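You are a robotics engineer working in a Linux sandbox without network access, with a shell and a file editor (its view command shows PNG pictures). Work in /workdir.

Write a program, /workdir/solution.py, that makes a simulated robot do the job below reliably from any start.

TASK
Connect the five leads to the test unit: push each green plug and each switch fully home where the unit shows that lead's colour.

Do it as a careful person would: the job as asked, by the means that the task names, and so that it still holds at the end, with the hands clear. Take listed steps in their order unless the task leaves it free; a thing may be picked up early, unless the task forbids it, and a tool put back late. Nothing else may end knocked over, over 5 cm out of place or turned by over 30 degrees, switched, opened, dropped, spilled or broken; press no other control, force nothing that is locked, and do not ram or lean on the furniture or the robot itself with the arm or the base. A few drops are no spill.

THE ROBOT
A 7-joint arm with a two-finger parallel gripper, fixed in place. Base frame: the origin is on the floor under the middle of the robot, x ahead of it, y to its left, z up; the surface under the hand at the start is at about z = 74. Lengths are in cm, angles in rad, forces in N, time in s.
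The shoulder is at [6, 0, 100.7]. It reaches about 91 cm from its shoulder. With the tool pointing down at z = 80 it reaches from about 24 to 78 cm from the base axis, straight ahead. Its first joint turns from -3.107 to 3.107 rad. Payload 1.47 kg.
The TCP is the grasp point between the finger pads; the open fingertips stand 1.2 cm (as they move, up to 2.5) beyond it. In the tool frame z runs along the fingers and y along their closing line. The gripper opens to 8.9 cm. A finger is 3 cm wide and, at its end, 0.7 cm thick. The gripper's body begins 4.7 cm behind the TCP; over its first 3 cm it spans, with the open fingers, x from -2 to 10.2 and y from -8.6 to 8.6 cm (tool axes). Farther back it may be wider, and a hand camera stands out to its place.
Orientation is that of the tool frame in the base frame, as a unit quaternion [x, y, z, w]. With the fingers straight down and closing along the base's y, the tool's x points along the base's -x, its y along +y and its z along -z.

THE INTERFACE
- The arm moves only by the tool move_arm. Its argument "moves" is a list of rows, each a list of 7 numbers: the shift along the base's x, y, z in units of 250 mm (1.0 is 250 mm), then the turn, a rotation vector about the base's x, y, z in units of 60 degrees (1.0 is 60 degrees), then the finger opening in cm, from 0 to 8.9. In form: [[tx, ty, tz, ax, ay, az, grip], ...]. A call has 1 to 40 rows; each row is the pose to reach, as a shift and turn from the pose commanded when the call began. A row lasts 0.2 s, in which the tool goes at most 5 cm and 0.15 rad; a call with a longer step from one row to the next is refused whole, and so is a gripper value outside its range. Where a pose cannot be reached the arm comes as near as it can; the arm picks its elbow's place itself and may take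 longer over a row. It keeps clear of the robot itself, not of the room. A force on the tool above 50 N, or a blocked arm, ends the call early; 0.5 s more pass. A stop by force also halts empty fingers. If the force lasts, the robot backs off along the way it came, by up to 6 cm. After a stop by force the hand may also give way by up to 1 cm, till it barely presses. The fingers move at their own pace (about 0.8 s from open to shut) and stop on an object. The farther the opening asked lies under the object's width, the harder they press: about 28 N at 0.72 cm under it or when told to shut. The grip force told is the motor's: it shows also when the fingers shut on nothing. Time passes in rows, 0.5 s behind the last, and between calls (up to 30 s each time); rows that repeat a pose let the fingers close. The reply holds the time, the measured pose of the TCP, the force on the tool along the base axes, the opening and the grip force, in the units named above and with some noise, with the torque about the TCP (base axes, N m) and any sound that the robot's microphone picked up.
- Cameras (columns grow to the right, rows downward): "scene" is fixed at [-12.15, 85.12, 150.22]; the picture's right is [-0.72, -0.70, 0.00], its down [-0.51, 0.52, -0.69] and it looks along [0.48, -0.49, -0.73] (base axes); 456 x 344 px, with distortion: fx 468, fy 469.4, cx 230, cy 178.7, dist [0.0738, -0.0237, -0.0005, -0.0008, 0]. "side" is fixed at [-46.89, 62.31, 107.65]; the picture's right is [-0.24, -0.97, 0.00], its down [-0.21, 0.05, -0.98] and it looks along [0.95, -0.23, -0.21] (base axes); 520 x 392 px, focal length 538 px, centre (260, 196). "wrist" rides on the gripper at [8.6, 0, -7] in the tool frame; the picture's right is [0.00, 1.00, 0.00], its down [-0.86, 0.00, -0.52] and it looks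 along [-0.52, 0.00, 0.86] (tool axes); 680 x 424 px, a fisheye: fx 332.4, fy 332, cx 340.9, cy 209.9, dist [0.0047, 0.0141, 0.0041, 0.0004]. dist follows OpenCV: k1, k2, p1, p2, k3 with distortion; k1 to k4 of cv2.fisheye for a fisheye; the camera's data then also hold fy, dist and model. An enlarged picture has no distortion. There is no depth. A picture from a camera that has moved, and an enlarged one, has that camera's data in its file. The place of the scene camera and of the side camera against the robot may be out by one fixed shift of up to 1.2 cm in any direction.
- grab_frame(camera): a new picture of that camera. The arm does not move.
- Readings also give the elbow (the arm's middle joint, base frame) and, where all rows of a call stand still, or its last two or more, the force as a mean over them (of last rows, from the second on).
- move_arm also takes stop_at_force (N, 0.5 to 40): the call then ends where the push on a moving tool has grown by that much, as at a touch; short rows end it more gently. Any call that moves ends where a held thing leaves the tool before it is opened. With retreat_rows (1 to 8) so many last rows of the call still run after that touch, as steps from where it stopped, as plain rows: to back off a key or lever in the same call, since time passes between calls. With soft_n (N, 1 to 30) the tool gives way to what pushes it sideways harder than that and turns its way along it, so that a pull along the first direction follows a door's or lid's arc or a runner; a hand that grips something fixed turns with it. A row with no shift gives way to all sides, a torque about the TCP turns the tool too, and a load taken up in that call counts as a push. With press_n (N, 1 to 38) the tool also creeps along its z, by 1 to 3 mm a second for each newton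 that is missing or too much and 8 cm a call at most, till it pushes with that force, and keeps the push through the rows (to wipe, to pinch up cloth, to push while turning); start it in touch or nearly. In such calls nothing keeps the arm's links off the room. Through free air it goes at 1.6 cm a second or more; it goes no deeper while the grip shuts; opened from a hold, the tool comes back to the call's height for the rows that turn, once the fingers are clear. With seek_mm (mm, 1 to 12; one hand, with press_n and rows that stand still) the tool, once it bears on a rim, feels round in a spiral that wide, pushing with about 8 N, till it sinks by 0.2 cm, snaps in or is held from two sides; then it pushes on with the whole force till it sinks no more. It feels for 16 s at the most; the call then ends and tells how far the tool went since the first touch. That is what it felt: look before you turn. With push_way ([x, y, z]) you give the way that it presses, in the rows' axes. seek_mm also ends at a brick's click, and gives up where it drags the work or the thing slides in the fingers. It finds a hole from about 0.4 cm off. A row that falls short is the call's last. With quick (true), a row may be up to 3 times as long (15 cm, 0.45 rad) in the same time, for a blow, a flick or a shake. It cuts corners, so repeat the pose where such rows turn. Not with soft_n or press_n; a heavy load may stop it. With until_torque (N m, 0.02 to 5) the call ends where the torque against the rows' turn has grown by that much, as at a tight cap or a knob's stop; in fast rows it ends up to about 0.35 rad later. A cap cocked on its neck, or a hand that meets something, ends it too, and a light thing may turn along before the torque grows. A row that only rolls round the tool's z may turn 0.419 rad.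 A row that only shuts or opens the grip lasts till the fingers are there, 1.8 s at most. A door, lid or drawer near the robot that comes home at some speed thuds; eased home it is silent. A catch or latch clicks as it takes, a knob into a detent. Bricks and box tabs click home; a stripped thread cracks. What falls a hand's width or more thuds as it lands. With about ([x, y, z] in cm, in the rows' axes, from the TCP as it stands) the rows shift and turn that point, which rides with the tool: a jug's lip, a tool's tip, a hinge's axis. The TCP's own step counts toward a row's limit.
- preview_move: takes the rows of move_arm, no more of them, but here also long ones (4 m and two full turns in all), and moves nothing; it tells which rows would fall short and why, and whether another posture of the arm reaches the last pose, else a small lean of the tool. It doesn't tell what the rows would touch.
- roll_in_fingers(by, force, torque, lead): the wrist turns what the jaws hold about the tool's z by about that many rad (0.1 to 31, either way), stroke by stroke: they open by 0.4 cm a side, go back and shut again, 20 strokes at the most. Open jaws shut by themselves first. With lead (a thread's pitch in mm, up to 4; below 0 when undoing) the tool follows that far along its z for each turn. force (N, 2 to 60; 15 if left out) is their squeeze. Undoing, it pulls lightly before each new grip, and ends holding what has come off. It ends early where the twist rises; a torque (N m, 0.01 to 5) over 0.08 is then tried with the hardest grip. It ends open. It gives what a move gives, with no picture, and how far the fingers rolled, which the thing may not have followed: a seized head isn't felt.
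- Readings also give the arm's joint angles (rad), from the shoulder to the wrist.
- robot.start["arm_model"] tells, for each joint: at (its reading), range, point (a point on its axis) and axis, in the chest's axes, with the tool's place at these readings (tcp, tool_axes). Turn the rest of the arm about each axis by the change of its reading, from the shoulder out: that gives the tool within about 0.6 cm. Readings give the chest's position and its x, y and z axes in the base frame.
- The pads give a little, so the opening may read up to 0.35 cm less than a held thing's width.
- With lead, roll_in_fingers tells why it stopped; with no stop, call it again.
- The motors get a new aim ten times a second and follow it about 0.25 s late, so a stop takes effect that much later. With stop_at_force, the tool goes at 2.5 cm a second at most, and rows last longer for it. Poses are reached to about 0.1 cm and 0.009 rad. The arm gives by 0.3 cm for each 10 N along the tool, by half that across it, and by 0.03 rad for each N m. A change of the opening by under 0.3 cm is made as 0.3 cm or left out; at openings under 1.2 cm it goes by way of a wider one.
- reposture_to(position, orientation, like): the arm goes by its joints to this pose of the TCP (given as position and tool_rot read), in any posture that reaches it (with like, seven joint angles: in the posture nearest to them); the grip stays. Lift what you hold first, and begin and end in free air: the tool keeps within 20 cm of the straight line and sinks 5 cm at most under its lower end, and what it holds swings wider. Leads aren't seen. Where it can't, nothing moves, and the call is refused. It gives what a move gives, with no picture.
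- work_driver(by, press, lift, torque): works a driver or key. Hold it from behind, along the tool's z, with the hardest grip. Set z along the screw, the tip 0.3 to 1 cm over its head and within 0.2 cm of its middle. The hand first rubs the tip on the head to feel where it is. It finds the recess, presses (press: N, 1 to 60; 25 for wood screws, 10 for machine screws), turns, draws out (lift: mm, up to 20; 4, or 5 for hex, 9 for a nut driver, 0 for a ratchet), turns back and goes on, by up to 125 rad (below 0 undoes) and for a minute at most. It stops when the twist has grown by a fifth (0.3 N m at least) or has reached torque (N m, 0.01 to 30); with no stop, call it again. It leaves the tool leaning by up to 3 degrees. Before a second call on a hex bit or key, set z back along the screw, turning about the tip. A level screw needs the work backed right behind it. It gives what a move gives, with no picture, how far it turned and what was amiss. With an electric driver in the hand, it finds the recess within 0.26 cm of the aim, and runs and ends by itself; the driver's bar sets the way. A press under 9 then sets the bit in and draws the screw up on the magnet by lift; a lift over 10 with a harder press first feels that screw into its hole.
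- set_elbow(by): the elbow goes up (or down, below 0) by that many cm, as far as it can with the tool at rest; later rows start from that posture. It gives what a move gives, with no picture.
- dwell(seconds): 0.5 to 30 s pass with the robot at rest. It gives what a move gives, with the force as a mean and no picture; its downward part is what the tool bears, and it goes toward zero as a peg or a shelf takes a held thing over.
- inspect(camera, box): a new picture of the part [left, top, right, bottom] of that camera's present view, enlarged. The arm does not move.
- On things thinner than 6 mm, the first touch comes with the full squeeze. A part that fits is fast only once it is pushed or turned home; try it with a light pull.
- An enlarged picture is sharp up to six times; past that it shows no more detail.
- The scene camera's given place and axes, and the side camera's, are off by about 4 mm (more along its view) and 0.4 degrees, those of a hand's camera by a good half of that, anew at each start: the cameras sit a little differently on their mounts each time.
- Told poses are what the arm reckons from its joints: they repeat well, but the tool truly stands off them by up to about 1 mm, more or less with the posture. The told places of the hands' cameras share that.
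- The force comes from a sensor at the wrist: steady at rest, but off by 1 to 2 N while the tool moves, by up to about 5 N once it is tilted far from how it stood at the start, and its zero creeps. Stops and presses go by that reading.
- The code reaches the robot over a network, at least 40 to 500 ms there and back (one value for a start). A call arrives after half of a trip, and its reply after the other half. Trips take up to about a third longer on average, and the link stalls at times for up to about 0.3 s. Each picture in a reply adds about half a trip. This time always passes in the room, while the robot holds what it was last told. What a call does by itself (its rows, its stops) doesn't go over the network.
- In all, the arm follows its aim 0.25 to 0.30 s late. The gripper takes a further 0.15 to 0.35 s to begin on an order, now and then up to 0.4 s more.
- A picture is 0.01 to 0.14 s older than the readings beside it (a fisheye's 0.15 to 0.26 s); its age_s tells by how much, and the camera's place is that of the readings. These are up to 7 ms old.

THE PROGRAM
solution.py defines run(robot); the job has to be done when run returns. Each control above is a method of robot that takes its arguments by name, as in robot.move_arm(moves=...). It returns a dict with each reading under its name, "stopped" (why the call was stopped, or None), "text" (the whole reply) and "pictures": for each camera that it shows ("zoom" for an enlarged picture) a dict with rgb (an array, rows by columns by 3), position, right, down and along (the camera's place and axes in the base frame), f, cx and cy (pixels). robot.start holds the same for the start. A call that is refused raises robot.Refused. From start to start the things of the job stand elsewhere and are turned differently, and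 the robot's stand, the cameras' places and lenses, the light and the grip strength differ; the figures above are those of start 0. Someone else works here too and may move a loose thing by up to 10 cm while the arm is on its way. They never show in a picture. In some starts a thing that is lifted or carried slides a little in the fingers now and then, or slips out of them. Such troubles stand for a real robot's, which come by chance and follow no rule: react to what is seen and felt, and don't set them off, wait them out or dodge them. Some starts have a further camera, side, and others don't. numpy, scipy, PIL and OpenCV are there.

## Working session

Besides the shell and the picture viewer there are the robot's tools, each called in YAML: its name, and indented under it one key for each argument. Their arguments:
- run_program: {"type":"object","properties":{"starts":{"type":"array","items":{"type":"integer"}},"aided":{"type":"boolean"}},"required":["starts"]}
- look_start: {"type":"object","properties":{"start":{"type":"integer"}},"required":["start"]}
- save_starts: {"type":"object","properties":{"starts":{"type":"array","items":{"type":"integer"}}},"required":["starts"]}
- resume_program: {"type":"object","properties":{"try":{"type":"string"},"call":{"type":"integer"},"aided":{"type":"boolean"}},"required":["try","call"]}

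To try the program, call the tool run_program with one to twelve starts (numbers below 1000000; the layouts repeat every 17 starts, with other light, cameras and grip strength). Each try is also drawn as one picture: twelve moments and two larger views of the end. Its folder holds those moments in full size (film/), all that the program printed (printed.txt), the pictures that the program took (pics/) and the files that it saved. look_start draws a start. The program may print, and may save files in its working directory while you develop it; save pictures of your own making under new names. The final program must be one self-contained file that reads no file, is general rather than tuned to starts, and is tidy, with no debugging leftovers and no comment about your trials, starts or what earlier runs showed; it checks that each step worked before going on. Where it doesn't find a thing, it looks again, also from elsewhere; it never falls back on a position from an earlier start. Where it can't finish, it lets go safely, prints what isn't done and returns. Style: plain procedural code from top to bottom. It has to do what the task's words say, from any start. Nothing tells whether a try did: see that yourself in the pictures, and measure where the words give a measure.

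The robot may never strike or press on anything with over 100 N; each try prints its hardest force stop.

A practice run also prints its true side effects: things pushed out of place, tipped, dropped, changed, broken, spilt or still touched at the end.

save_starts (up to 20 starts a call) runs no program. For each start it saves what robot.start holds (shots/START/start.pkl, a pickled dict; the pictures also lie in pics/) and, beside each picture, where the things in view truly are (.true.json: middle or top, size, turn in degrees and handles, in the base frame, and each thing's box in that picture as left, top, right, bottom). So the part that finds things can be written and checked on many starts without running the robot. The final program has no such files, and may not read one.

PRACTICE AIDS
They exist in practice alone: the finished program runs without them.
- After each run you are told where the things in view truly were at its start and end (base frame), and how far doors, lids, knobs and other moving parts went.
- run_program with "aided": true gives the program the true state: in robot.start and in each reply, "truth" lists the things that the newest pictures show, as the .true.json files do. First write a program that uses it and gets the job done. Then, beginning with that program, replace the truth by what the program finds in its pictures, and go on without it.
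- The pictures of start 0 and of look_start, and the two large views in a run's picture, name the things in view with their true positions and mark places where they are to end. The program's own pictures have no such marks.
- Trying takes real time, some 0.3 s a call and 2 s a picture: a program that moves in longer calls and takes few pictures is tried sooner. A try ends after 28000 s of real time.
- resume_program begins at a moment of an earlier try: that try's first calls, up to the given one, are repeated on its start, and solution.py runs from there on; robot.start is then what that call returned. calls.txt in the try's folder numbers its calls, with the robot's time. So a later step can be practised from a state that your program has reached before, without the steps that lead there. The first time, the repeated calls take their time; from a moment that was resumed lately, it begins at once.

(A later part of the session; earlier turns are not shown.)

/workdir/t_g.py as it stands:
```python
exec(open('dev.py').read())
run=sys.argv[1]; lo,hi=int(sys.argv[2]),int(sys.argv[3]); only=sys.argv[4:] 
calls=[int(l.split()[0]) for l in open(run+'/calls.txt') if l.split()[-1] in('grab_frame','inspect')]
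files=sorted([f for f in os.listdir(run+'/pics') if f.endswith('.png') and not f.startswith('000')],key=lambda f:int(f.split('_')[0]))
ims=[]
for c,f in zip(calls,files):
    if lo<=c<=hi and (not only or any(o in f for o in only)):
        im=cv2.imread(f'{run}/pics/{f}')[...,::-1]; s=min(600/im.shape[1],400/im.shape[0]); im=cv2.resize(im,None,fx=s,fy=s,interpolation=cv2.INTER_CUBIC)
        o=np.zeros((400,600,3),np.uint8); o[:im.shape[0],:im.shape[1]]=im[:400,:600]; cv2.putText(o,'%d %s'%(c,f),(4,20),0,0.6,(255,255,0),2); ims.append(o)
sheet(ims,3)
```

run_program:
  starts: [2,3,5]

```text
start 2: the program crashed; ended at 49 s after 24 calls; force stops 0; side effects: none; picture: runs/018_start2/film.png
truly, at the start (base frame, cm): white test lead middle [11.9, 48.7, 74.3]; white lead plug middle [21.4, 56.7, 74.7], turned -62.0 degrees; white lead switch middle [24.7, 52.8, 74.5], turned -62.0 degrees; red test lead middle [30.5, 46.6, 74.3]; red lead plug middle [33.0, 58.8, 74.7], turned -24.0 degrees; red lead switch middle [38.1, 57.8, 74.5], turned -24.0 degrees; orange test lead middle [33.1, 35.8, 74.3]; orange lead plug middle [37.5, 47.4, 74.7], turned -33.0 degrees; orange lead switch middle [42.3, 45.6, 74.5], turned -33.0 degrees; blue test lead middle [41.1, 27.0, 74.3]; blue lead plug middle [44.9, 38.8, 74.7], turned -30.0 degrees; blue lead switch middle [49.8, 37.3, 74.5], turned -30.0 degrees; yellow test lead middle [48.9, 19.1, 74.3]; yellow lead plug middle [53.7, 30.6, 74.7], turned -35.0 degrees; yellow lead switch middle [58.4, 28.7, 74.5], turned -35.0 degrees
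truly, at the end (base frame, cm): white test lead middle [11.9, 48.7, 74.3]; white lead plug middle [21.4, 56.7, 74.7], turned -62.0 degrees; white lead switch middle [24.7, 52.8, 74.5], turned -62.0 degrees; red test lead middle [32.9, 47.0, 74.3]; red lead plug middle [37.6, 58.6, 74.7], turned -35.0 degrees; red lead switch middle [39.9, 58.0, 74.5], turned -25.0 degrees; orange test lead middle [33.1, 35.7, 74.3]; orange lead plug middle [37.5, 47.4, 74.7], turned -32.0 degrees; orange lead switch middle [42.3, 45.6, 74.5], turned -33.0 degrees; blue test lead middle [41.1, 27.0, 74.3]; blue lead plug middle [44.9, 38.8, 74.7], turned -30.0 degrees; blue lead switch middle [49.8, 37.3, 74.5], turned -30.0 degrees; yellow test lead middle [48.9, 19.1, 74.3]; yellow lead plug middle [53.7, 30.6, 74.7], turned -35.0 degrees; yellow lead switch middle [58.4, 28.7, 74.5], turned -35.0 degrees; yellow tray middle [17.0, 77.1, 75.2], turned -45.0 degrees
Traceback (most recent call last):
  File "solution.py", line 1394, in run
    place, holds = see(p); roll_over(job, place, -1.57)
                   ~~~^^^
  File "solution.py", line 1391, in see
    place, chart, eye = examine(job, end); job['loose'][end] = place
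    ^^^^^^^^^^^^^^^^^
TypeError: cannot unpack non-iterable NoneType object

start 3: the program ran to its end; ended at 267 s after 127 calls; force stops 0; side effects: none; picture: runs/018_start3/film.png
truly, at the start (base frame, cm): white test lead middle [38.7, 19.7, 74.3]; white lead plug middle [48.7, 27.1, 74.7], turned -66.0 degrees; white lead switch middle [51.8, 22.9, 74.5], turned -66.0 degrees; red test lead middle [39.3, 11.8, 74.3]; red lead plug middle [50.7, 16.9, 74.7], turned -78.0 degrees; red lead switch middle [52.7, 12.2, 74.5], turned -78.0 degrees; orange test lead middle [42.3, 2.1, 74.3]; orange lead plug middle [54.5, 5.0, 74.7], turned -89.0 degrees; orange lead switch middle [55.7, 0.0, 74.5], turned -89.0 degrees; blue test lead middle [37.2, -6.7, 74.3]; blue lead plug middle [49.3, -3.8, 74.7], turned -88.0 degrees; blue lead switch middle [50.5, -8.7, 74.5], turned -88.0 degrees; yellow test lead middle [44.3, -26.8, 74.3]; yellow lead plug middle [55.0, -20.4, 74.7], turned -71.0 degrees; yellow lead switch middle [57.6, -24.8, 74.5], turned -71.0 degrees; yellow tray middle [56.5, 42.5, 75.2], turned -90.0 degrees
truly, at the end (base frame, cm): white test lead middle [38.7, 19.7, 74.3]; white lead plug middle [48.7, 27.1, 74.7], turned -66.0 degrees; white lead switch middle [51.8, 22.9, 74.5], turned -66.0 degrees; red test lead middle [42.4, 15.1, 75.3]; red lead plug middle [58.8, 27.5, 78.0], turned -90.0 degrees; red lead switch middle [39.7, -5.3, 74.7], turned -157.0 degrees; orange test lead middle [42.3, 2.1, 74.3]; orange lead plug middle [54.5, 5.0, 74.7], turned -89.0 degrees; orange lead switch middle [55.7, 0.0, 74.5], turned -89.0 degrees; blue test lead middle [37.2, -6.7, 74.3]; blue lead plug middle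 [49.3, -3.8, 74.7], turned -88.0 degrees; blue lead switch middle [50.5, -8.7, 74.5], turned -88.0 degrees; yellow test lead middle [44.3, -26.8, 74.3]; yellow lead plug middle [55.0, -20.4, 74.7], turned -71.0 degrees; yellow lead switch middle [57.6, -24.8, 74.5], turned -71.0 degrees

start 5: the program ran to its end; ended at 306 s after 155 calls; force stops 0; side effects: none; picture: runs/018_start5/film.png
truly, at the start (base frame, cm): white test lead middle [19.2, 51.1, 74.3]; white lead plug middle [29.0, 58.7, 74.7], turned -64.0 degrees; white lead switch middle [32.2, 54.7, 74.5], turned -64.0 degrees; red test lead middle [31.8, 42.8, 74.3]; red lead plug middle [38.1, 53.5, 74.7], turned -42.0 degrees; red lead switch middle [42.5, 51.0, 74.5], turned -42.0 degrees; orange test lead middle [39.2, 37.6, 74.3]; orange lead plug middle [46.7, 47.6, 74.7], turned -49.0 degrees; orange lead switch middle [50.8, 44.5, 74.5], turned -49.0 degrees; blue test lead middle [47.1, 28.3, 74.3]; blue lead plug middle [52.9, 39.3, 74.7], turned -40.0 degrees; blue lead switch middle [57.5, 36.9, 74.5], turned -40.0 degrees; yellow test lead middle [49.3, 14.3, 74.3]; yellow lead plug middle [53.7, 26.0, 74.7], turned -33.0 degrees; yellow lead switch middle [58.5, 24.2, 74.5], turned -33.0 degrees
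truly, at the end (base frame, cm): white test lead middle [19.2, 51.2, 74.3]; white lead plug middle [28.6, 59.7, 74.7], turned -55.0 degrees; white lead switch middle [32.2, 54.7, 74.5], turned -63.0 degrees; red test lead middle [38.2, 47.2, 76.0]; red lead plug middle [32.8, 64.6, 78.0], turned -45.0 degrees; red lead switch middle [56.1, 42.7, 78.0], turned -45.0 degrees; orange test lead middle [39.2, 37.6, 74.3]; orange lead plug middle [46.7, 47.6, 74.7], turned -49.0 degrees; orange lead switch middle [50.8, 44.5, 74.5], turned -49.0 degrees; blue test lead middle [47.1, 28.3, 74.3]; blue lead plug middle [52.9, 39.3, 74.7], turned -40.0 degrees; blue lead switch middle [57.5, 36.9, 74.5], turned -40.0 degrees; yellow test lead middle [49.3, 14.3, 74.3]; yellow lead plug middle [53.7, 26.0, 74.7], turned -33.0 degrees; yellow lead switch middle [58.5, 24.2, 74.5], turned -33.0 degrees
```

```bash
cd /workdir && for s in 2 3 5; do echo == $s; grep -v seat runs/018_start$s/log.txt | cut -c1-330; done; python3 t_g.py runs/018_start5 0 200 zoom; cp tmp/a.png tmp/b.png;  python3 t_g.py runs/018_start3 0 200 zoom
```

```text
== 2
unit [47.63 53.08 77.99] 45.05 1.0 ['red', 'blue', 'yellow', 'white', 'orange', 'blue', 'red', 'white', 'yellow', 'orange'] 1.0 [ 0.19 -0.05 -0.42]
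#1 call 11 t 16 in:  | lost: []
    loose Bp(-12 -8 15° 0.73) Yp(-12 -20 7° 0.74) Ys(-11 -25 7° 0.74) Bs(-11 -13 15° 0.73) Op(-12 3 15° 0.74) Wp(-16 21 -15° 0.66) Rp(-7 14 22° 0.74) Rs(-5 10 22° 0.72) Os(-10 -2 15° 0.73) Ws(-18 16 -15° 0.72)
   Rp score 0.99 share 0.99 [-6.58 14.05 -3.28] [20.82 -0.09  0.07]
    on top 33.4 [-7.33 13.34 -0.12] F [-0.2, 0.2, 0.4] w 0.0 29: the force on the tool changed by as 
    rolled 39.0 [-8.02 15.44 -0.12] F [0.0, 0.1, 4.3] w 0.0 
   Rp score 0.64 share 0.28 [-8.15  5.19 -3.09] [-129.17   24.3     3.32]
   Rp score 0.64 share 0.27 [-8.02  5.27 -2.3 ] [-131.1   -27.71  -10.22]
== 3
    straighten [ 0.7  -0.36 -0.62  2.56 -0.47  0.53  0.45] [ 0.07 -0.3   0.02  2.57 -0.05  0.47  0.13] 0.04
unit [61.05  4.1  78.  ] -0.1 1.0 ['red', 'blue', 'yellow', 'white', 'orange', 'blue', 'red', 'white', 'yellow', 'orange'] 1.0 [-0.07  0.1   0.65]
#1 call 13 t 21 in:  | lost: []
    loose Yp(-6 -24 22° 0.74) Op(-7 1 0° 0.75) Wp(-13 23 22° 0.66) Ys(-5 -29 22° 0.71) Rs(-10 8 7° 0.74) Os(-7 -4 0° 0.72) Bs(-12 -13 0° 0.75) Rp(-11 13 15° 0.72) Bp(-12 -8 0° 0.74) Ws(-11 18 22° 0.74)
   Rp score 0.97 share 1.0 [-11.    12.74  -3.29] [11.67 -0.34  0.01]
    on top 37.6 [-11.86  12.21  -0.09] F [0.3, 0.2, 0.0] w 0.0 30: the force on the tool changed by as 
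    rolled 42.9 [-12.26  14.35  -0.22] F [0.4, 0.7, 2.8] w 0.0 
   Rp score 0.96 share 0.99 [-10.89  13.    -3.27] [11.69 -0.36  0.55]
    on top 56.7 [-11.75  12.45  -0.12] F [0.0, 0.0, 0.7] w 0.0 29: the force on the tool changed by as 
    rolled 62.0 [-12.03  14.72  -0.21] F [-0.4, 1.3, 4.2] w 0.0 
   Rp score 0.97 share 1.0 [-10.75  12.53  -3.26] [11.9  -0.39  0.01]
    down 77.0 [-10.84  12.49  -1.09] F [-0.2, 0.2, 0.1] w 2.64 
    grip 79.3 [-10.85  12.49  -1.09] F [-0.1, 0.4, 0.1] w 1.41 
    LIFT (-23 -8 115°) (-26 3 94°) (-24 14 73°) (-21 19 62°) (-18 24 52°)
    straighten [ 0.34 -0.2  -0.7   2.49 -0.04  0.53 -0.34] [-0.26 -0.15 -0.11  2.48  0.18  0.54 -0.51] 0.05
#2 call 69 t 167 in:  | lost: []
    loose Ws(-11 18 22° 0.75) Op(-7 1 0° 0.75) Wp(-13 23 22° 0.68) Rs(-23 -10 22° 0.45) Os(-7 -4 0° 0.75) Bs(-12 -13 0° 0.75) Rp(-18 24 52° 0.72) Bp(-12 -8 0° 0.74) Yp(-6 -25 22° 0.75) Ys(-5 -29 15° 0.70)
   Rs score 0.99 share 1.0 [-22.05  -8.08  -3.17] [-68.83  -2.21   7.03]
    CONNECT Rs call 72 behind 3.45 clutter 0.0
    down 187.6 [-22.12  -7.94  -1.07] F [0.4, 0.4, 0.4] w 2.64 
    grip 189.9 [-22.12  -7.93  -1.07] F [0.6, 0.4, 0.3] w 1.73 
snapped False
    straighten [-0.39 -0.27  0.51  2.58  0.19  0.52 -0.03] [ 0.09 -0.24  0.02  2.58 -0.06  0.51  0.16] 0.04
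#3 call 88 t 204 in:  | lost: []
    loose Yp(-7 -25 22° 0.75) Op(-7 1 0° 0.75) Ys(-5 -29 15° 0.70) Rs(-23 -10 30° 0.44) Os(-7 -4 0° 0.73) Bs(-12 -13 0° 0.75) Bp(-12 -8 0° 0.74) Ws(-11 18 22° 0.75) Wp(-13 23 22° 0.70) Rp(-18 24 52° 0.73)
   Rp score 1.0 share 1.0 [-18.07  23.54  -3.29] [51.74 -0.3   0.09]
    CONNECT Rp call 91 behind 3.6 clutter 0.0
    down 222.7 [-18.15  23.41  -1.11] F [0.1, 0.1, 0.5] w 2.59 
    grip 225.0 [-18.15  23.42  -1.09] F [0.3, 0.0, 0.6] w 1.41 
    held 1.0 [-0.05  0.07 -0.01] [-0.07  0.03  0.19]
    push (-0.38|0 0 0) (-0.18|-0 0 0) (-0.03|-2 0 0) (0.08|-4 -1 -0) (0.18|-8 -1 2) (0.27|-10 -1 2) (0.33|-12 -1 3) (0.38|-14 -1 3) (0.77|-11 -0 1 S) (0.76|-16 -1 2)
snapped True
    straighten [ 0.28 -0.2  -0.65  2.49 -0.02  0.53 -0.36] [-0.27 -0.15 -0.1   2.48  0.18  0.54 -0.5 ] 0.04
#4 call 127 t 266 in: Rp 0.79 | lost: []
    loose Ws(-11 18 22° 0.74) Op(-7 1 0° 0.75) Wp(-13 23 22° 0.66) Rs(-23 -10 30° 0.45) Os(-7 -4 0° 0.75) Bs(-12 -13 0° 0.75) Bp(-12 -8 0° 0.74) Yp(-6 -25 22° 0.75) Ys(-5 -29 15° 0.70)
== 5
unit [51.09 49.51 78.03] 45.1 1.0 ['red', 'blue', 'yellow', 'white', 'orange', 'blue', 'red', 'white', 'yellow', 'orange'] 1.0 [0.03 0.13 0.03]
#1 call 11 t 16 in:  | lost: []
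    loose Op(-5 2 -8° 0.74) Bp(-6 -9 7° 0.73) Wp(-9 22 -22° 0.67) Os(-5 -3 -8° 0.69) Rp(-7 12 0° 0.73) Ws(-11 17 -15° 0.73) Bs(-6 -14 0° 0.71) Rs(-6 7 0° 0.73) Ys(-14 -24 7° 0.74) Yp(-15 -19 15° 0.74)
   Rp score 0.95 share 0.99 [-6.87 11.88 -3.34] [2.57 0.12 0.11]
    on top 34.1 [-7.72 11.44 -0.18] F [-0.2, 0.1, 0.4] w 0.0 31: the force on the tool changed by as 
    rolled 39.6 [-7.75 13.71 -0.16] F [-0.2, 0.8, 4.4] w 0.0 
   Rp score 0.97 share 0.99 [-6.86 11.72 -3.31] [2.9  0.02 0.51]
    on top 53.4 [-7.76 11.23 -0.17] F [-0.2, 0.4, -0.1] w 0.0 30: the force on the tool changed by as 
    rolled 58.9 [-7.71 13.59 -0.18] F [-0.3, 0.7, 3.8] w 0.0 
   Rp score 1.0 share 0.99 [-6.86 11.39 -3.31] [-0.02 -0.03  0.45]
    down 72.9 [-7.01 11.37 -1.05] F [0.0, 0.3, -0.2] w 2.6 
    grip 75.2 [-7.06 11.39 -1.03] F [-0.3, 0.4, -0.1] w 1.4 
    LIFT (-29 -7 80°) (-26 4 71°) (-21 14 61°) (-18 19 56°) (-15 24 52°)
#2 call 66 t 159 in:  | lost: []
    loose Op(-5 2 -8° 0.73) Bp(-6 -9 7° 0.73) Wp(-9 22 -15° 0.68) Os(-5 -3 0° 0.71) Rp(-15 23 38° 0.73) Ws(-11 18 -22° 0.72) Bs(-6 -13 0° 0.71) Ys(-14 -24 15° 0.73) Yp(-15 -19 15° 0.74) Rs(-28 -8 -90° 0.60)
   Rs score 1.0 share 1.0 [-28.51  -7.42  -3.48] [-96.21   0.46  -0.15]
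    CONNECT Rs call 69 behind 3.45 clutter 0.0
    down 178.2 [-28.46  -7.27  -1.12] F [-0.4, 0.7, -0.4] w 2.56 
    grip 180.5 [-28.46  -7.27  -1.12] F [-0.3, 0.9, -0.5] w 1.6 
    held 0.92 [-0.11 -0.15 -0.13] [-0.41 -0.86 -0.03]
    push (-0.34|0 0 0) (-0.15|0 0 0) (0.07|-2 0 0) (0.17|-5 1 1) (0.31|-6 -0 1) (0.39|-9 1 2) (0.70|-8 -0 1 S) (0.84|-10 -0 2)
snapped True
#3 call 104 t 224 in: Rs 0.81 | lost: []
    loose Ys(-14 -24 15° 0.73) Op(-5 2 0° 0.72) Yp(-15 -19 15° 0.74) Bp(-6 -9 7° 0.72) Os(-5 -3 -8° 0.70) Rp(-15 24 30° 0.73) Bs(-6 -14 0° 0.69) Wp(-9 23 -8° 0.72) Ws(-11 17 -22° 0.72)
   Rp score 0.99 share 0.97 [-14.45  23.83  -2.87] [ 32.82  -1.72 -23.48]
   Rp score 0.99 share 0.96 [-14.45  23.78  -2.87] [ 32.79  -1.66 -24.16]
    on top 245.9 [-15.3   23.54  -0.01] F [-0.4, 0.4, 1.1] w 0.0 29: the force on the tool changed by as 
    rolled 248.2 [-15.03  23.16  -0.14] F [-2.1, 1.0, 4.1] w 0.0 
   Rp score 0.99 share 0.98 [-13.49  23.49  -2.91] [77.   -2.46 -7.84]
    CONNECT Rp call 117 behind 3.6 clutter 0.0
    down 263.0 [-13.65  23.39  -1.1 ] F [-0.4, 0.3, 1.4] w 2.65 
    grip 265.2 [-13.62  23.38  -1.06] F [-0.2, 1.0, 0.0] w 1.4 
    held 1.0 [ 0.09 -0.08 -0.07] [ 0.04  0.48 -0.54]
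    push (-0.30|0 0 0) (-0.20|-0 0 0) (0.00|-1 -0 -0) (0.16|-5 -2 1) (0.18|-7 -1 2) (0.29|-13 -3 4) (0.33|-14 -2 4) (0.42|-17 -3 5) (0.65|-16 -2 3) (0.78|-16 -2 2 S) (0.77|-22 -3 4)
snapped True
#4 call 155 t 306 in: Rp 0.85 Rs 0.80 | lost: []
    loose Ws(-11 18 -22° 0.74) Op(-5 2 -8° 0.74) Wp(-9 23 -8° 0.65) Bp(-6 -9 7° 0.72) Os(-5 -3 0° 0.70) Bs(-6 -14 0° 0.69) Yp(-15 -19 15° 0.72) Ys(-14 -24 15° 0.73)
```

View /workdir/tmp/b.png

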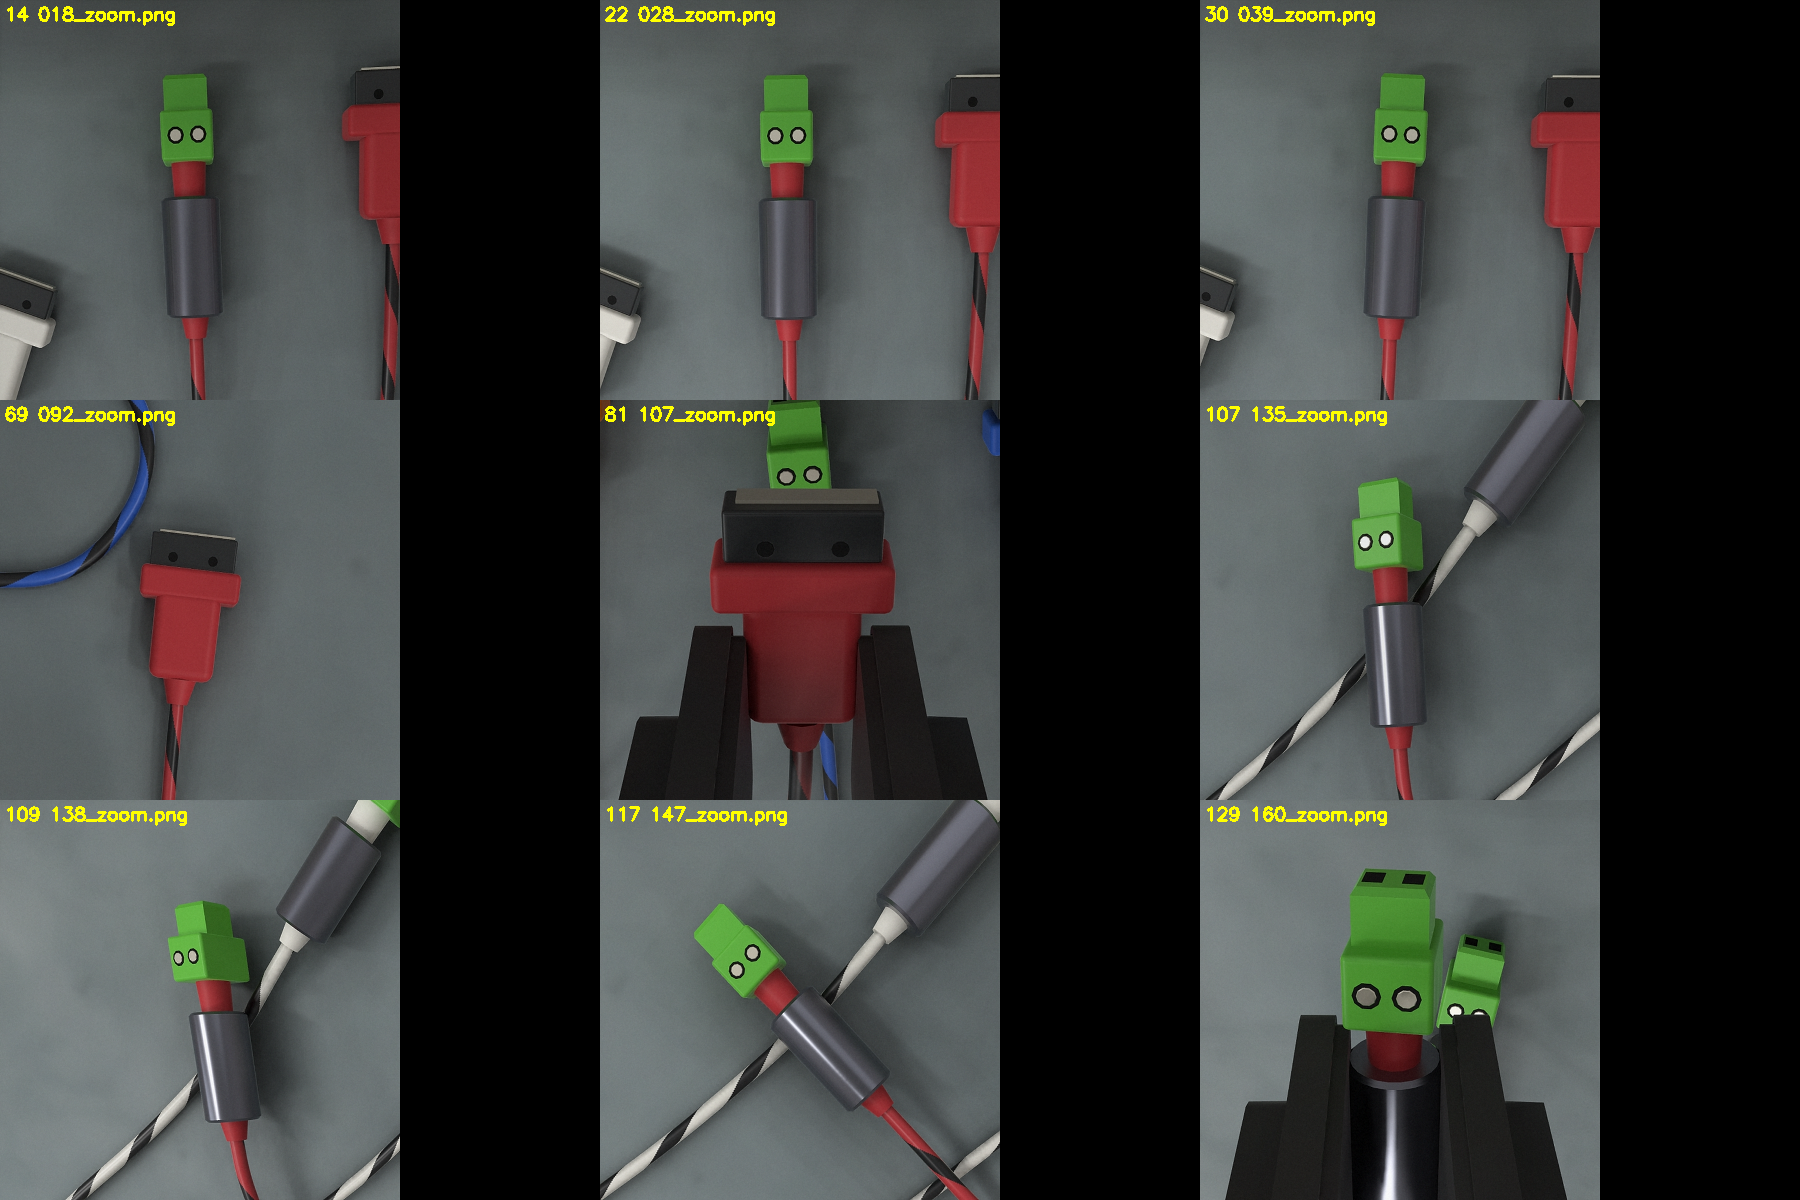

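```bash
cd /workdir && ls && cat build.sh && wc -l src/* && cat src/a_head.py src/b_pics.py src/c_model.py
```

```text
__pycache__
ba.pkl
ba.py
ba2.py
build.sh
dev.py
dims.pkl
fing.py
fitlib.py
lib0.py
mont.py
pics
runs
shots
solution.py
src
src_014
src_016
start0
t_all.py
t_c.py
t_cal.py
t_cal2.py
t_fk.py
t_g.py
t_h.py
t_k.py
t_l.py
t_m.py
t_r.py
t_t.py
t_unit.py
t_v.py
t_w.py
t_x.py
tmp
top.py
tri.py
util.py
#!/bin/bash
cd /workdir/src
for f in a_head b_pics c_model d_arm e_unit f_chart g_find h_plan i_act x_dev "$@"; do sed -e :a -e '/^\n*$/{$d;N;ba' -e '}' $f.py; echo; echo; done > ../solution.py
cd ..; python3 -m py_compile solution.py
  109 src/a_head.py
   53 src/b_pics.py
  172 src/c_model.py
  175 src/c_param.py
  103 src/d_arm.py
  142 src/e_unit.py
  145 src/f_chart.py
  155 src/g_find.py
  197 src/h_plan.py
  234 src/i_act.py
   76 src/x_aided.py
   28 src/x_base.py
   56 src/x_dev.py
   62 src/x_ins.py
   38 src/x_peel.py
   29 src/x_post.py
   30 src/x_roll.py
  106 src/x_run2.py
 1910 total
"""Connect the five leads to the test unit.

Lengths are in cm. A pose is a 4 x 4 matrix. A connector's frame has its origin at the tip of the nose, x pointing
the way it is pushed and z up. The unit's frame has its origin midway between the sockets' mouths, x pointing into
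the unit, y to the left and z up. The hand works with its camera on the side of the connector's nose.
"""
import collections
import itertools
import math

import cv2
import numpy as np
from scipy.spatial import ConvexHull
from scipy.spatial.transform import Rotation

COLOURS = ('red', 'orange', 'yellow', 'blue', 'white')
PAINT = {'red': (168, 56, 60), 'orange': (222, 110, 43), 'yellow': (205, 170, 45), 'blue': (52, 88, 174),
         'white': (206, 204, 196), 'green': (80, 165, 42), 'black': (48, 48, 48), 'hole': (20, 20, 20),
         'steel': (72, 70, 80), 'metal': (135, 130, 120), 'table': (105, 112, 112), 'top': (88, 98, 112)}

SURFACE = 74.0
SOCKET_HEIGHT = 4.0
SOCKET_PLACES = (23.5, 18.5, 13.5, 8.5, 3.5, -3.5, -8.5, -13.5, -18.5, -23.5)
LABEL_AT = (2.18, 2.99)
LABEL_SIZE = (2.678, 4.273)
FULL_OPENING = 8.9
WORK_OPENING = 2.8
BODY_OPENING = 2.6
CABLE_OPENING = 1.5
FINGER_REACH = 2.55
TRAVEL_HEIGHT = 11.0
CARRY_HEIGHT = 6.5
GRIP_HEIGHT = 0.36
MOST_PITCH = 0.3
MOST_ROLL = 0.4
NEAREST = 29.0
ARM_LENGTH = 64.5
WRIST_OFFSET = (7.6, 24.7)
CABLE_LENGTH = 45.0
HANGING_LENGTH = 43.2
CABLE_GAP = 2.0
WORK_AREA = (-30, 32)
TABLE_EDGE = -35.5
WALL = -44.0
SURVEY_SPOTS = ((-6.5, 19), (-6.5, 0), (-6.5, -19))

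SHADES = COLOURS + ('green', 'dark', 'table', 'unseen')
CHART_CORNER = np.array([-44.0, -48.0])
CHART_STEP = 0.1
CHART_SHAPE = (520, 960)
CHART_LEVEL = 0.7 - SOCKET_HEIGHT
# Pitches and rolls in which a connector may come to rest
TILTS = ((0, 0), (0, 1.57), (0, -1.57), (0, 3.14), (-0.35, 0), (-0.7, 0), (-1.05, 0), (0.35, 0), (0, 0.8), (0, -0.8),
         (-0.6, 0.6), (-0.6, -0.6))

# grip: the TCP's place along the connector; depth: how far the nose goes into its socket
KINDS = {'plug': {'grip': -3.6, 'width': 1.41, 'depth': 0.75, 'length': 6.08, 'lying': 0.7},
         'switch': {'grip': -3.45, 'width': 1.61, 'depth': 0.75, 'length': 4.04, 'lying': 0.5}}


# Poses

def pose(at=(0, 0, 0), yaw=0.0, pitch=0.0, roll=0.0):
    """A pose from its place and angles; a positive pitch raises the x axis."""
    T = np.eye(4)
    T[:3, :3] = Rotation.from_euler('ZYX', [yaw, -pitch, roll]).as_matrix()
    T[:3, 3] = at
    return T


def angles(T):
    yaw, pitch, roll = Rotation.from_matrix(T[:3, :3]).as_euler('ZYX')
    return yaw, -pitch, roll


def wrapped(angle):
    return (angle + math.pi) % (2 * math.pi) - math.pi


def heading(yaw):
    return np.array([math.cos(yaw), math.sin(yaw)])


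def apply(T, points):
    return np.asarray(points, float) @ T[:3, :3].T + T[:3, 3]


def inverse(T):
    return np.linalg.inv(T)


def hand(at, yaw=0.0, pitch=0.0, roll=0.0):
    """The pose of a tool that points down, with its camera on the side that yaw points to."""
    return pose(at, yaw, pitch, roll) @ np.diag([1.0, -1.0, -1.0, 1.0])


def tool_pose(reading):
    T = np.eye(4)
    T[:3, :3] = Rotation.from_quat(reading['tool_rot']).as_matrix()
    T[:3, 3] = reading['position']
    return T


def camera_pose(picture):
    T = np.eye(4)
    T[:3] = np.array([picture[key] for key in ('right', 'down', 'along', 'position')], float).T
    return T


# Pictures

def make_view(picture, mount=np.eye(4)):
    """A picture with its camera's pose, corrected by the mount's error."""
    view = {key: picture.get(key) for key in ('rgb', 'f', 'fy', 'cx', 'cy', 'dist', 'model')}
    view['pose'] = camera_pose(picture) @ mount
    return view


def project(view, points):
    x, y, z = np.moveaxis(apply(inverse(view['pose']), points), -1, 0)
    k = view['dist']
    if view['model'] == 'fisheye':
        r = np.hypot(x, y) + 1e-12
        t = np.minimum(np.arctan2(r, z), 1.6)
        s = t * (1 + k[0] * t ** 2 + k[1] * t ** 4 + k[2] * t ** 6 + k[3] * t ** 8) / r
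        a, b = x * s, y * s
    else:
        a, b = x / np.maximum(z, 1e-3), y / np.maximum(z, 1e-3)
        if k is not None:
            r2 = np.minimum(a * a + b * b, 1.0)
            s = 1 + k[0] * r2 + k[1] * r2 * r2
            a, b = a * s, b * s
    return np.stack([view['f'] * a + view['cx'], (view['fy'] or view['f']) * b + view['cy']], -1)


def in_picture(view, pixels, margin=2):
    height, width = view['rgb'].shape[:2]
    return ((pixels > margin) & (pixels < [width - 1 - margin, height - 1 - margin])).all(-1)


def sample(image, pixels):
    pixels = np.clip(pixels, -1e4, 1e4).astype(np.float32)
    return cv2.remap(image, pixels[..., 0], pixels[..., 1], cv2.INTER_LINEAR, borderMode=cv2.BORDER_REPLICATE)


def grid(xs, ys, z, step):
    x, y = np.meshgrid(np.arange(*xs, step), np.arange(*ys, step), indexing='ij')
    return np.stack([x, y, np.full(x.shape, float(z))], -1)


def features(rgb):
    """Brightness and two measures of hue that don't depend on it."""
    r, g, b = np.moveaxis(np.asarray(rgb, np.float32), -1, 0)
    peak = np.maximum(np.maximum(r, g), b) + 20
    return np.stack([0.45 * np.log(peak / 130), (r - g) / peak, ((r + g) / 2 - b) / peak], -1)


def balance(rgb, ground):
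    """Scales the colours so that the given ground colour becomes that of the table."""
    return np.asarray(rgb, np.float32) * np.float32(np.array(PAINT['table']) / np.maximum(ground, 10))


# Solid models: lists of convex parts. A part without paint only hides what lies behind it.

def solid(paint, corners):
    """The convex hull of some corners, with its faces and its edges."""
    hull = ConvexHull(corners)
    edges = {tuple(sorted(set(hull.simplices[i]) & set(hull.simplices[j])))
             for i, around in enumerate(hull.neighbors) for j in around
             if hull.equations[i, :3] @ hull.equations[j, :3] < 0.99999}
    faces = np.unique(hull.equations.round(7), axis=0)
    return {'paint': paint, 'corners': corners, 'edges': np.array(sorted(edges)), 'faces': faces}


def block(paint, xs, width, height, bevel=0.0, at=(0, 0)):
    """A box around the x axis with bevelled edges."""
    half = np.array([xs[1] - xs[0], width, height]) / 2
    signs = np.array(list(itertools.product((-1, 1), repeat=3)))
    corners = np.vstack([signs * (half - bevel * (1 - axis)) for axis in np.eye(3)[:3 if bevel else 1]])
    return solid(paint, corners + (np.mean(xs), *at))


def circle(count=20):
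    t = np.arange(count) * 2 * np.pi / count
    return np.c_[np.cos(t), np.sin(t)]


def rod(paint, *sections):
    """A round part around the x axis, from pairs of x and radius."""
    return solid(paint, np.vstack([np.insert(radius * circle(), 0, x, 1) for x, radius in sections]))


def decal(paint, outline, z):
    return solid(paint, np.vstack([np.insert(outline, 2, level, 1) for level in (z - 0.004, z)]))


def connector_model(kind, colour, sleeve='steel'):
    if kind == 'plug':
        parts = [block('green', (-0.9, 0), 1.012, 0.919, 0.074),
                 block('green', (-1.892, -0.798), 1.2, 1.4, 0.046),
                 rod(colour, (-2.7, 0.38), (-1.75, 0.425)),
                 rod(sleeve, (-5.536, 0.62), (-5.466, 0.686), (-2.758, 0.686), (-2.688, 0.62)),
                 rod(colour, (-6.076, 0.259), (-5.35, 0.466))]
        for side in (-1, 1):
            screw = (-1.343, side * 0.26)
            parts += [block('hole', (-0.01, 0.005), 0.261, 0.327, at=(side * 0.262, -0.055)),
                      decal('hole', 0.195 * circle(10) + screw, 0.712),
                      decal('white', 0.137 * circle(10) + screw, 0.716)]
    else:
        parts = [block('black', (-0.9, -0.063), 2.056, 0.659, 0.051),
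                 block('metal', (-0.2, 0), 1.729, 0.41),
                 block(colour, (-1.534, -0.828), 2.394, 0.984, 0.078),
                 block(colour, (-3.416, -1.1), 1.589, 0.963, 0.158),
                 rod(colour, (-4.035, 0.259), (-3.25, 0.466))]
        parts += [decal('hole', 0.119 * circle(10) + (-0.611, side * 0.479), 0.335) for side in (-1, 1)]
    tail = -KINDS[kind]['length']
    return parts + [rod(None, (tail - 2, 0.22), (tail, 0.22))]


def finger_model(opening):
    parts = []
    for side in (-1, 1):
        inner = 0.03 + side * opening / 2
        parts += [block('black', (-1.5, 1.5), 0.632, 1.6, at=(inner + side * 0.499, 0.347)),
                  block('black', (-1.385, 1.385), 0.183, 1.6, at=(inner + side * 0.092, 0.282)),
                  block(None, (-1.55, 1.55), 0.9, 3.0, at=(inner + side * 0.41, -1.95))]
    return parts


def label_model(colours, places):
    outline = np.vstack([0.35 * circle(12) + np.multiply(corner, np.array(LABEL_SIZE) / 2 - 0.35)
                         for corner in itertools.product((-1, 1), repeat=2)])
    return [decal(colour, outline + (LABEL_AT[0], y), LABEL_AT[1]) for colour, y in zip(colours, places)]


UNIT_BODY = block(None, (0.2, 14), 56, 7, at=(0, -0.5))
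OPEN_FINGERS = [solid(None, np.array([(x, side * y, z) for x in (-1.8, 1.8)
                                      for y, z in ((4.2, 1.4), (5.5, 1.4), (8.0, -2.5), (8.6, -6), (4.2, -6))]))
                for side in (-1, 1)]


def cast(parts, eye, rays):
    """The part that each ray meets first (-1 for none), and how many ray lengths away."""
    nearest, which = np.full(len(rays), np.inf), np.full(len(rays), -1)
    for k, part in enumerate(parts):
        slope = rays @ part['faces'][:, :3].T
        t = -(part['faces'] @ (*eye, 1)) / np.where(np.abs(slope) < 1e-12, 1e-12, slope)
        enter, leave = np.where(slope < 0, t, -np.inf).max(1), np.where(slope >= 0, t, np.inf).min(1)
        hit = (enter < leave) & (enter > 0) & (enter < nearest)
        nearest[hit], which[hit] = enter[hit], k
    return which, nearest


def visible_edges(parts, eye, ground, step=0.08):
    """Points on the edges that show from the eye, the way across each edge, and the change of colour that way."""
    a, b = np.concatenate([part['corners'][part['edges'].T] for part in parts if part['paint']], 1)
    length = np.linalg.norm(b - a, axis=1)
    count = np.where(length < 0.02, 0, np.maximum(1, np.round(length / step))).astype(int)
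    edge = np.repeat(np.arange(len(a)), count)
    share = (np.arange(len(edge)) - np.repeat(np.cumsum(count) - count, count) + 0.5) / count[edge]
    points = a[edge] + share[:, None] * (b - a)[edge]
    rays = points - eye
    across = np.cross(rays, (b - a)[edge])
    across /= np.linalg.norm(across, axis=1)[:, None] + 1e-9
    (one, t_one), (other, t_other) = (cast(parts, eye, rays + shift * across) for shift in (0.002, -0.002))
    looks = features([PAINT.get(part['paint'], [np.nan] * 3) for part in parts] + [PAINT[ground]])
    change = np.nan_to_num(looks[one] - looks[other])
    in_front = np.abs(np.minimum(t_one, t_other) - 1) * np.linalg.norm(rays, axis=1) < 0.03
    shown = in_front & (np.linalg.norm(change, axis=1) > 0.08)
    return points[shown], across[shown], change[shown]


def edge_profiles(view, parts, place, ground, reach):
    """How much of the expected change of colour the picture shows at each distance across each edge."""
    if 'features' not in view:
        view['features'] = cv2.GaussianBlur(features(view['rgb']), (0, 0), 1.0)
    eye = apply(inverse(place), view['pose'][:3, 3])
    points, across, change = visible_edges(parts, eye, ground)
    inside = in_picture(view, project(view, apply(place, points)), 4)
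    points, across, change = points[inside], across[inside], change[inside]
    if len(points) < 10:
        return None
    pixel = np.linalg.norm(points - eye, axis=1).mean() / view['f']
    half = max(1, round(max(0.025, reach / 10) / pixel))
    steps = math.ceil(reach / pixel) + 1
    distances = np.arange(-steps - half, steps + half + 1) * pixel
    lines = points[:, None] + distances[None, :, None] * across[:, None]
    seen = sample(view['features'], project(view, apply(place, lines)))
    wanted = change / (change ** 2).sum(1)[:, None]
    strength = np.einsum('nsk,nk->ns', seen[:, 2 * half:] - seen[:, :-2 * half], wanted)
    return points, across, distances[half:-half], strength


def shift_onto_edges(view, parts, place, reach, ground='table'):
    """Slides a model on the level to where its edges suit the picture best."""
    profiles = edge_profiles(view, parts, place, ground, 1.5 * reach)
    if profiles is None:
        return place
    _, across, distances, strength = profiles
    shifts = grid((-reach, reach), (-reach, reach), 0, reach / 15).reshape(-1, 3) @ place[:3, :3]
    index = np.round((across @ shifts.T - distances[0]) / (distances[1] - distances[0])).astype(int)
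    score = np.take_along_axis(np.clip(strength, 0, 0.5), np.clip(index, 0, len(distances) - 1), 1).sum(0)
    return place @ pose(shifts[np.argmax(score)])


def fit(view, parts, start, spread, reaches, ground='table', pivot=(0, 0, 0)):
    """Moves a model till its edges lie on the picture's. Returns its pose and the share of its edges that were found.

    spread tells how far it may be from start: along its x, y, z, and turned about those axes through the pivot.
    """
    stiffness = 1 / np.square(spread)
    moved, place, share = np.zeros(6), start, 0.0
    for reach in reaches:
        profiles = edge_profiles(view, parts, place, ground, reach)
        if profiles is None:
            return start, 0.0
        points, across, distances, strength = profiles
        rows = np.arange(len(points))
        k = 1 + np.argmax((strength * (1 - 0.6 * (distances / distances[-1]) ** 2))[:, 1:-1], 1)
        before, peak, after = strength[rows, k - 1], strength[rows, k], strength[rows, k + 1]
        between = np.clip(0.5 * (after - before) / np.maximum(2 * peak - before - after, 1e-6), -0.7, 0.7)
        pixel = distances[1] - distances[0]
        error = distances[k] + between * pixel
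        weight = np.clip(peak / 0.25, 0, 1) / (1 + (2.5 * error / reach) ** 2) ** 2
        jacobian = np.c_[across, np.cross(points - pivot, across)]
        weighted = jacobian.T * weight / (0.03 + reach / 3) ** 2
        moved += np.linalg.solve(weighted @ jacobian + np.diag(stiffness), weighted @ error - stiffness * moved)
        change = pose(moved[:3] + pivot)
        change[:3, :3] = Rotation.from_rotvec(moved[3:]).as_matrix()
        place = start @ change @ pose(-np.array(pivot, float))
        share = np.mean((peak > 0.12) & (np.abs(error) < max(0.05, pixel)))
    return place, share
```

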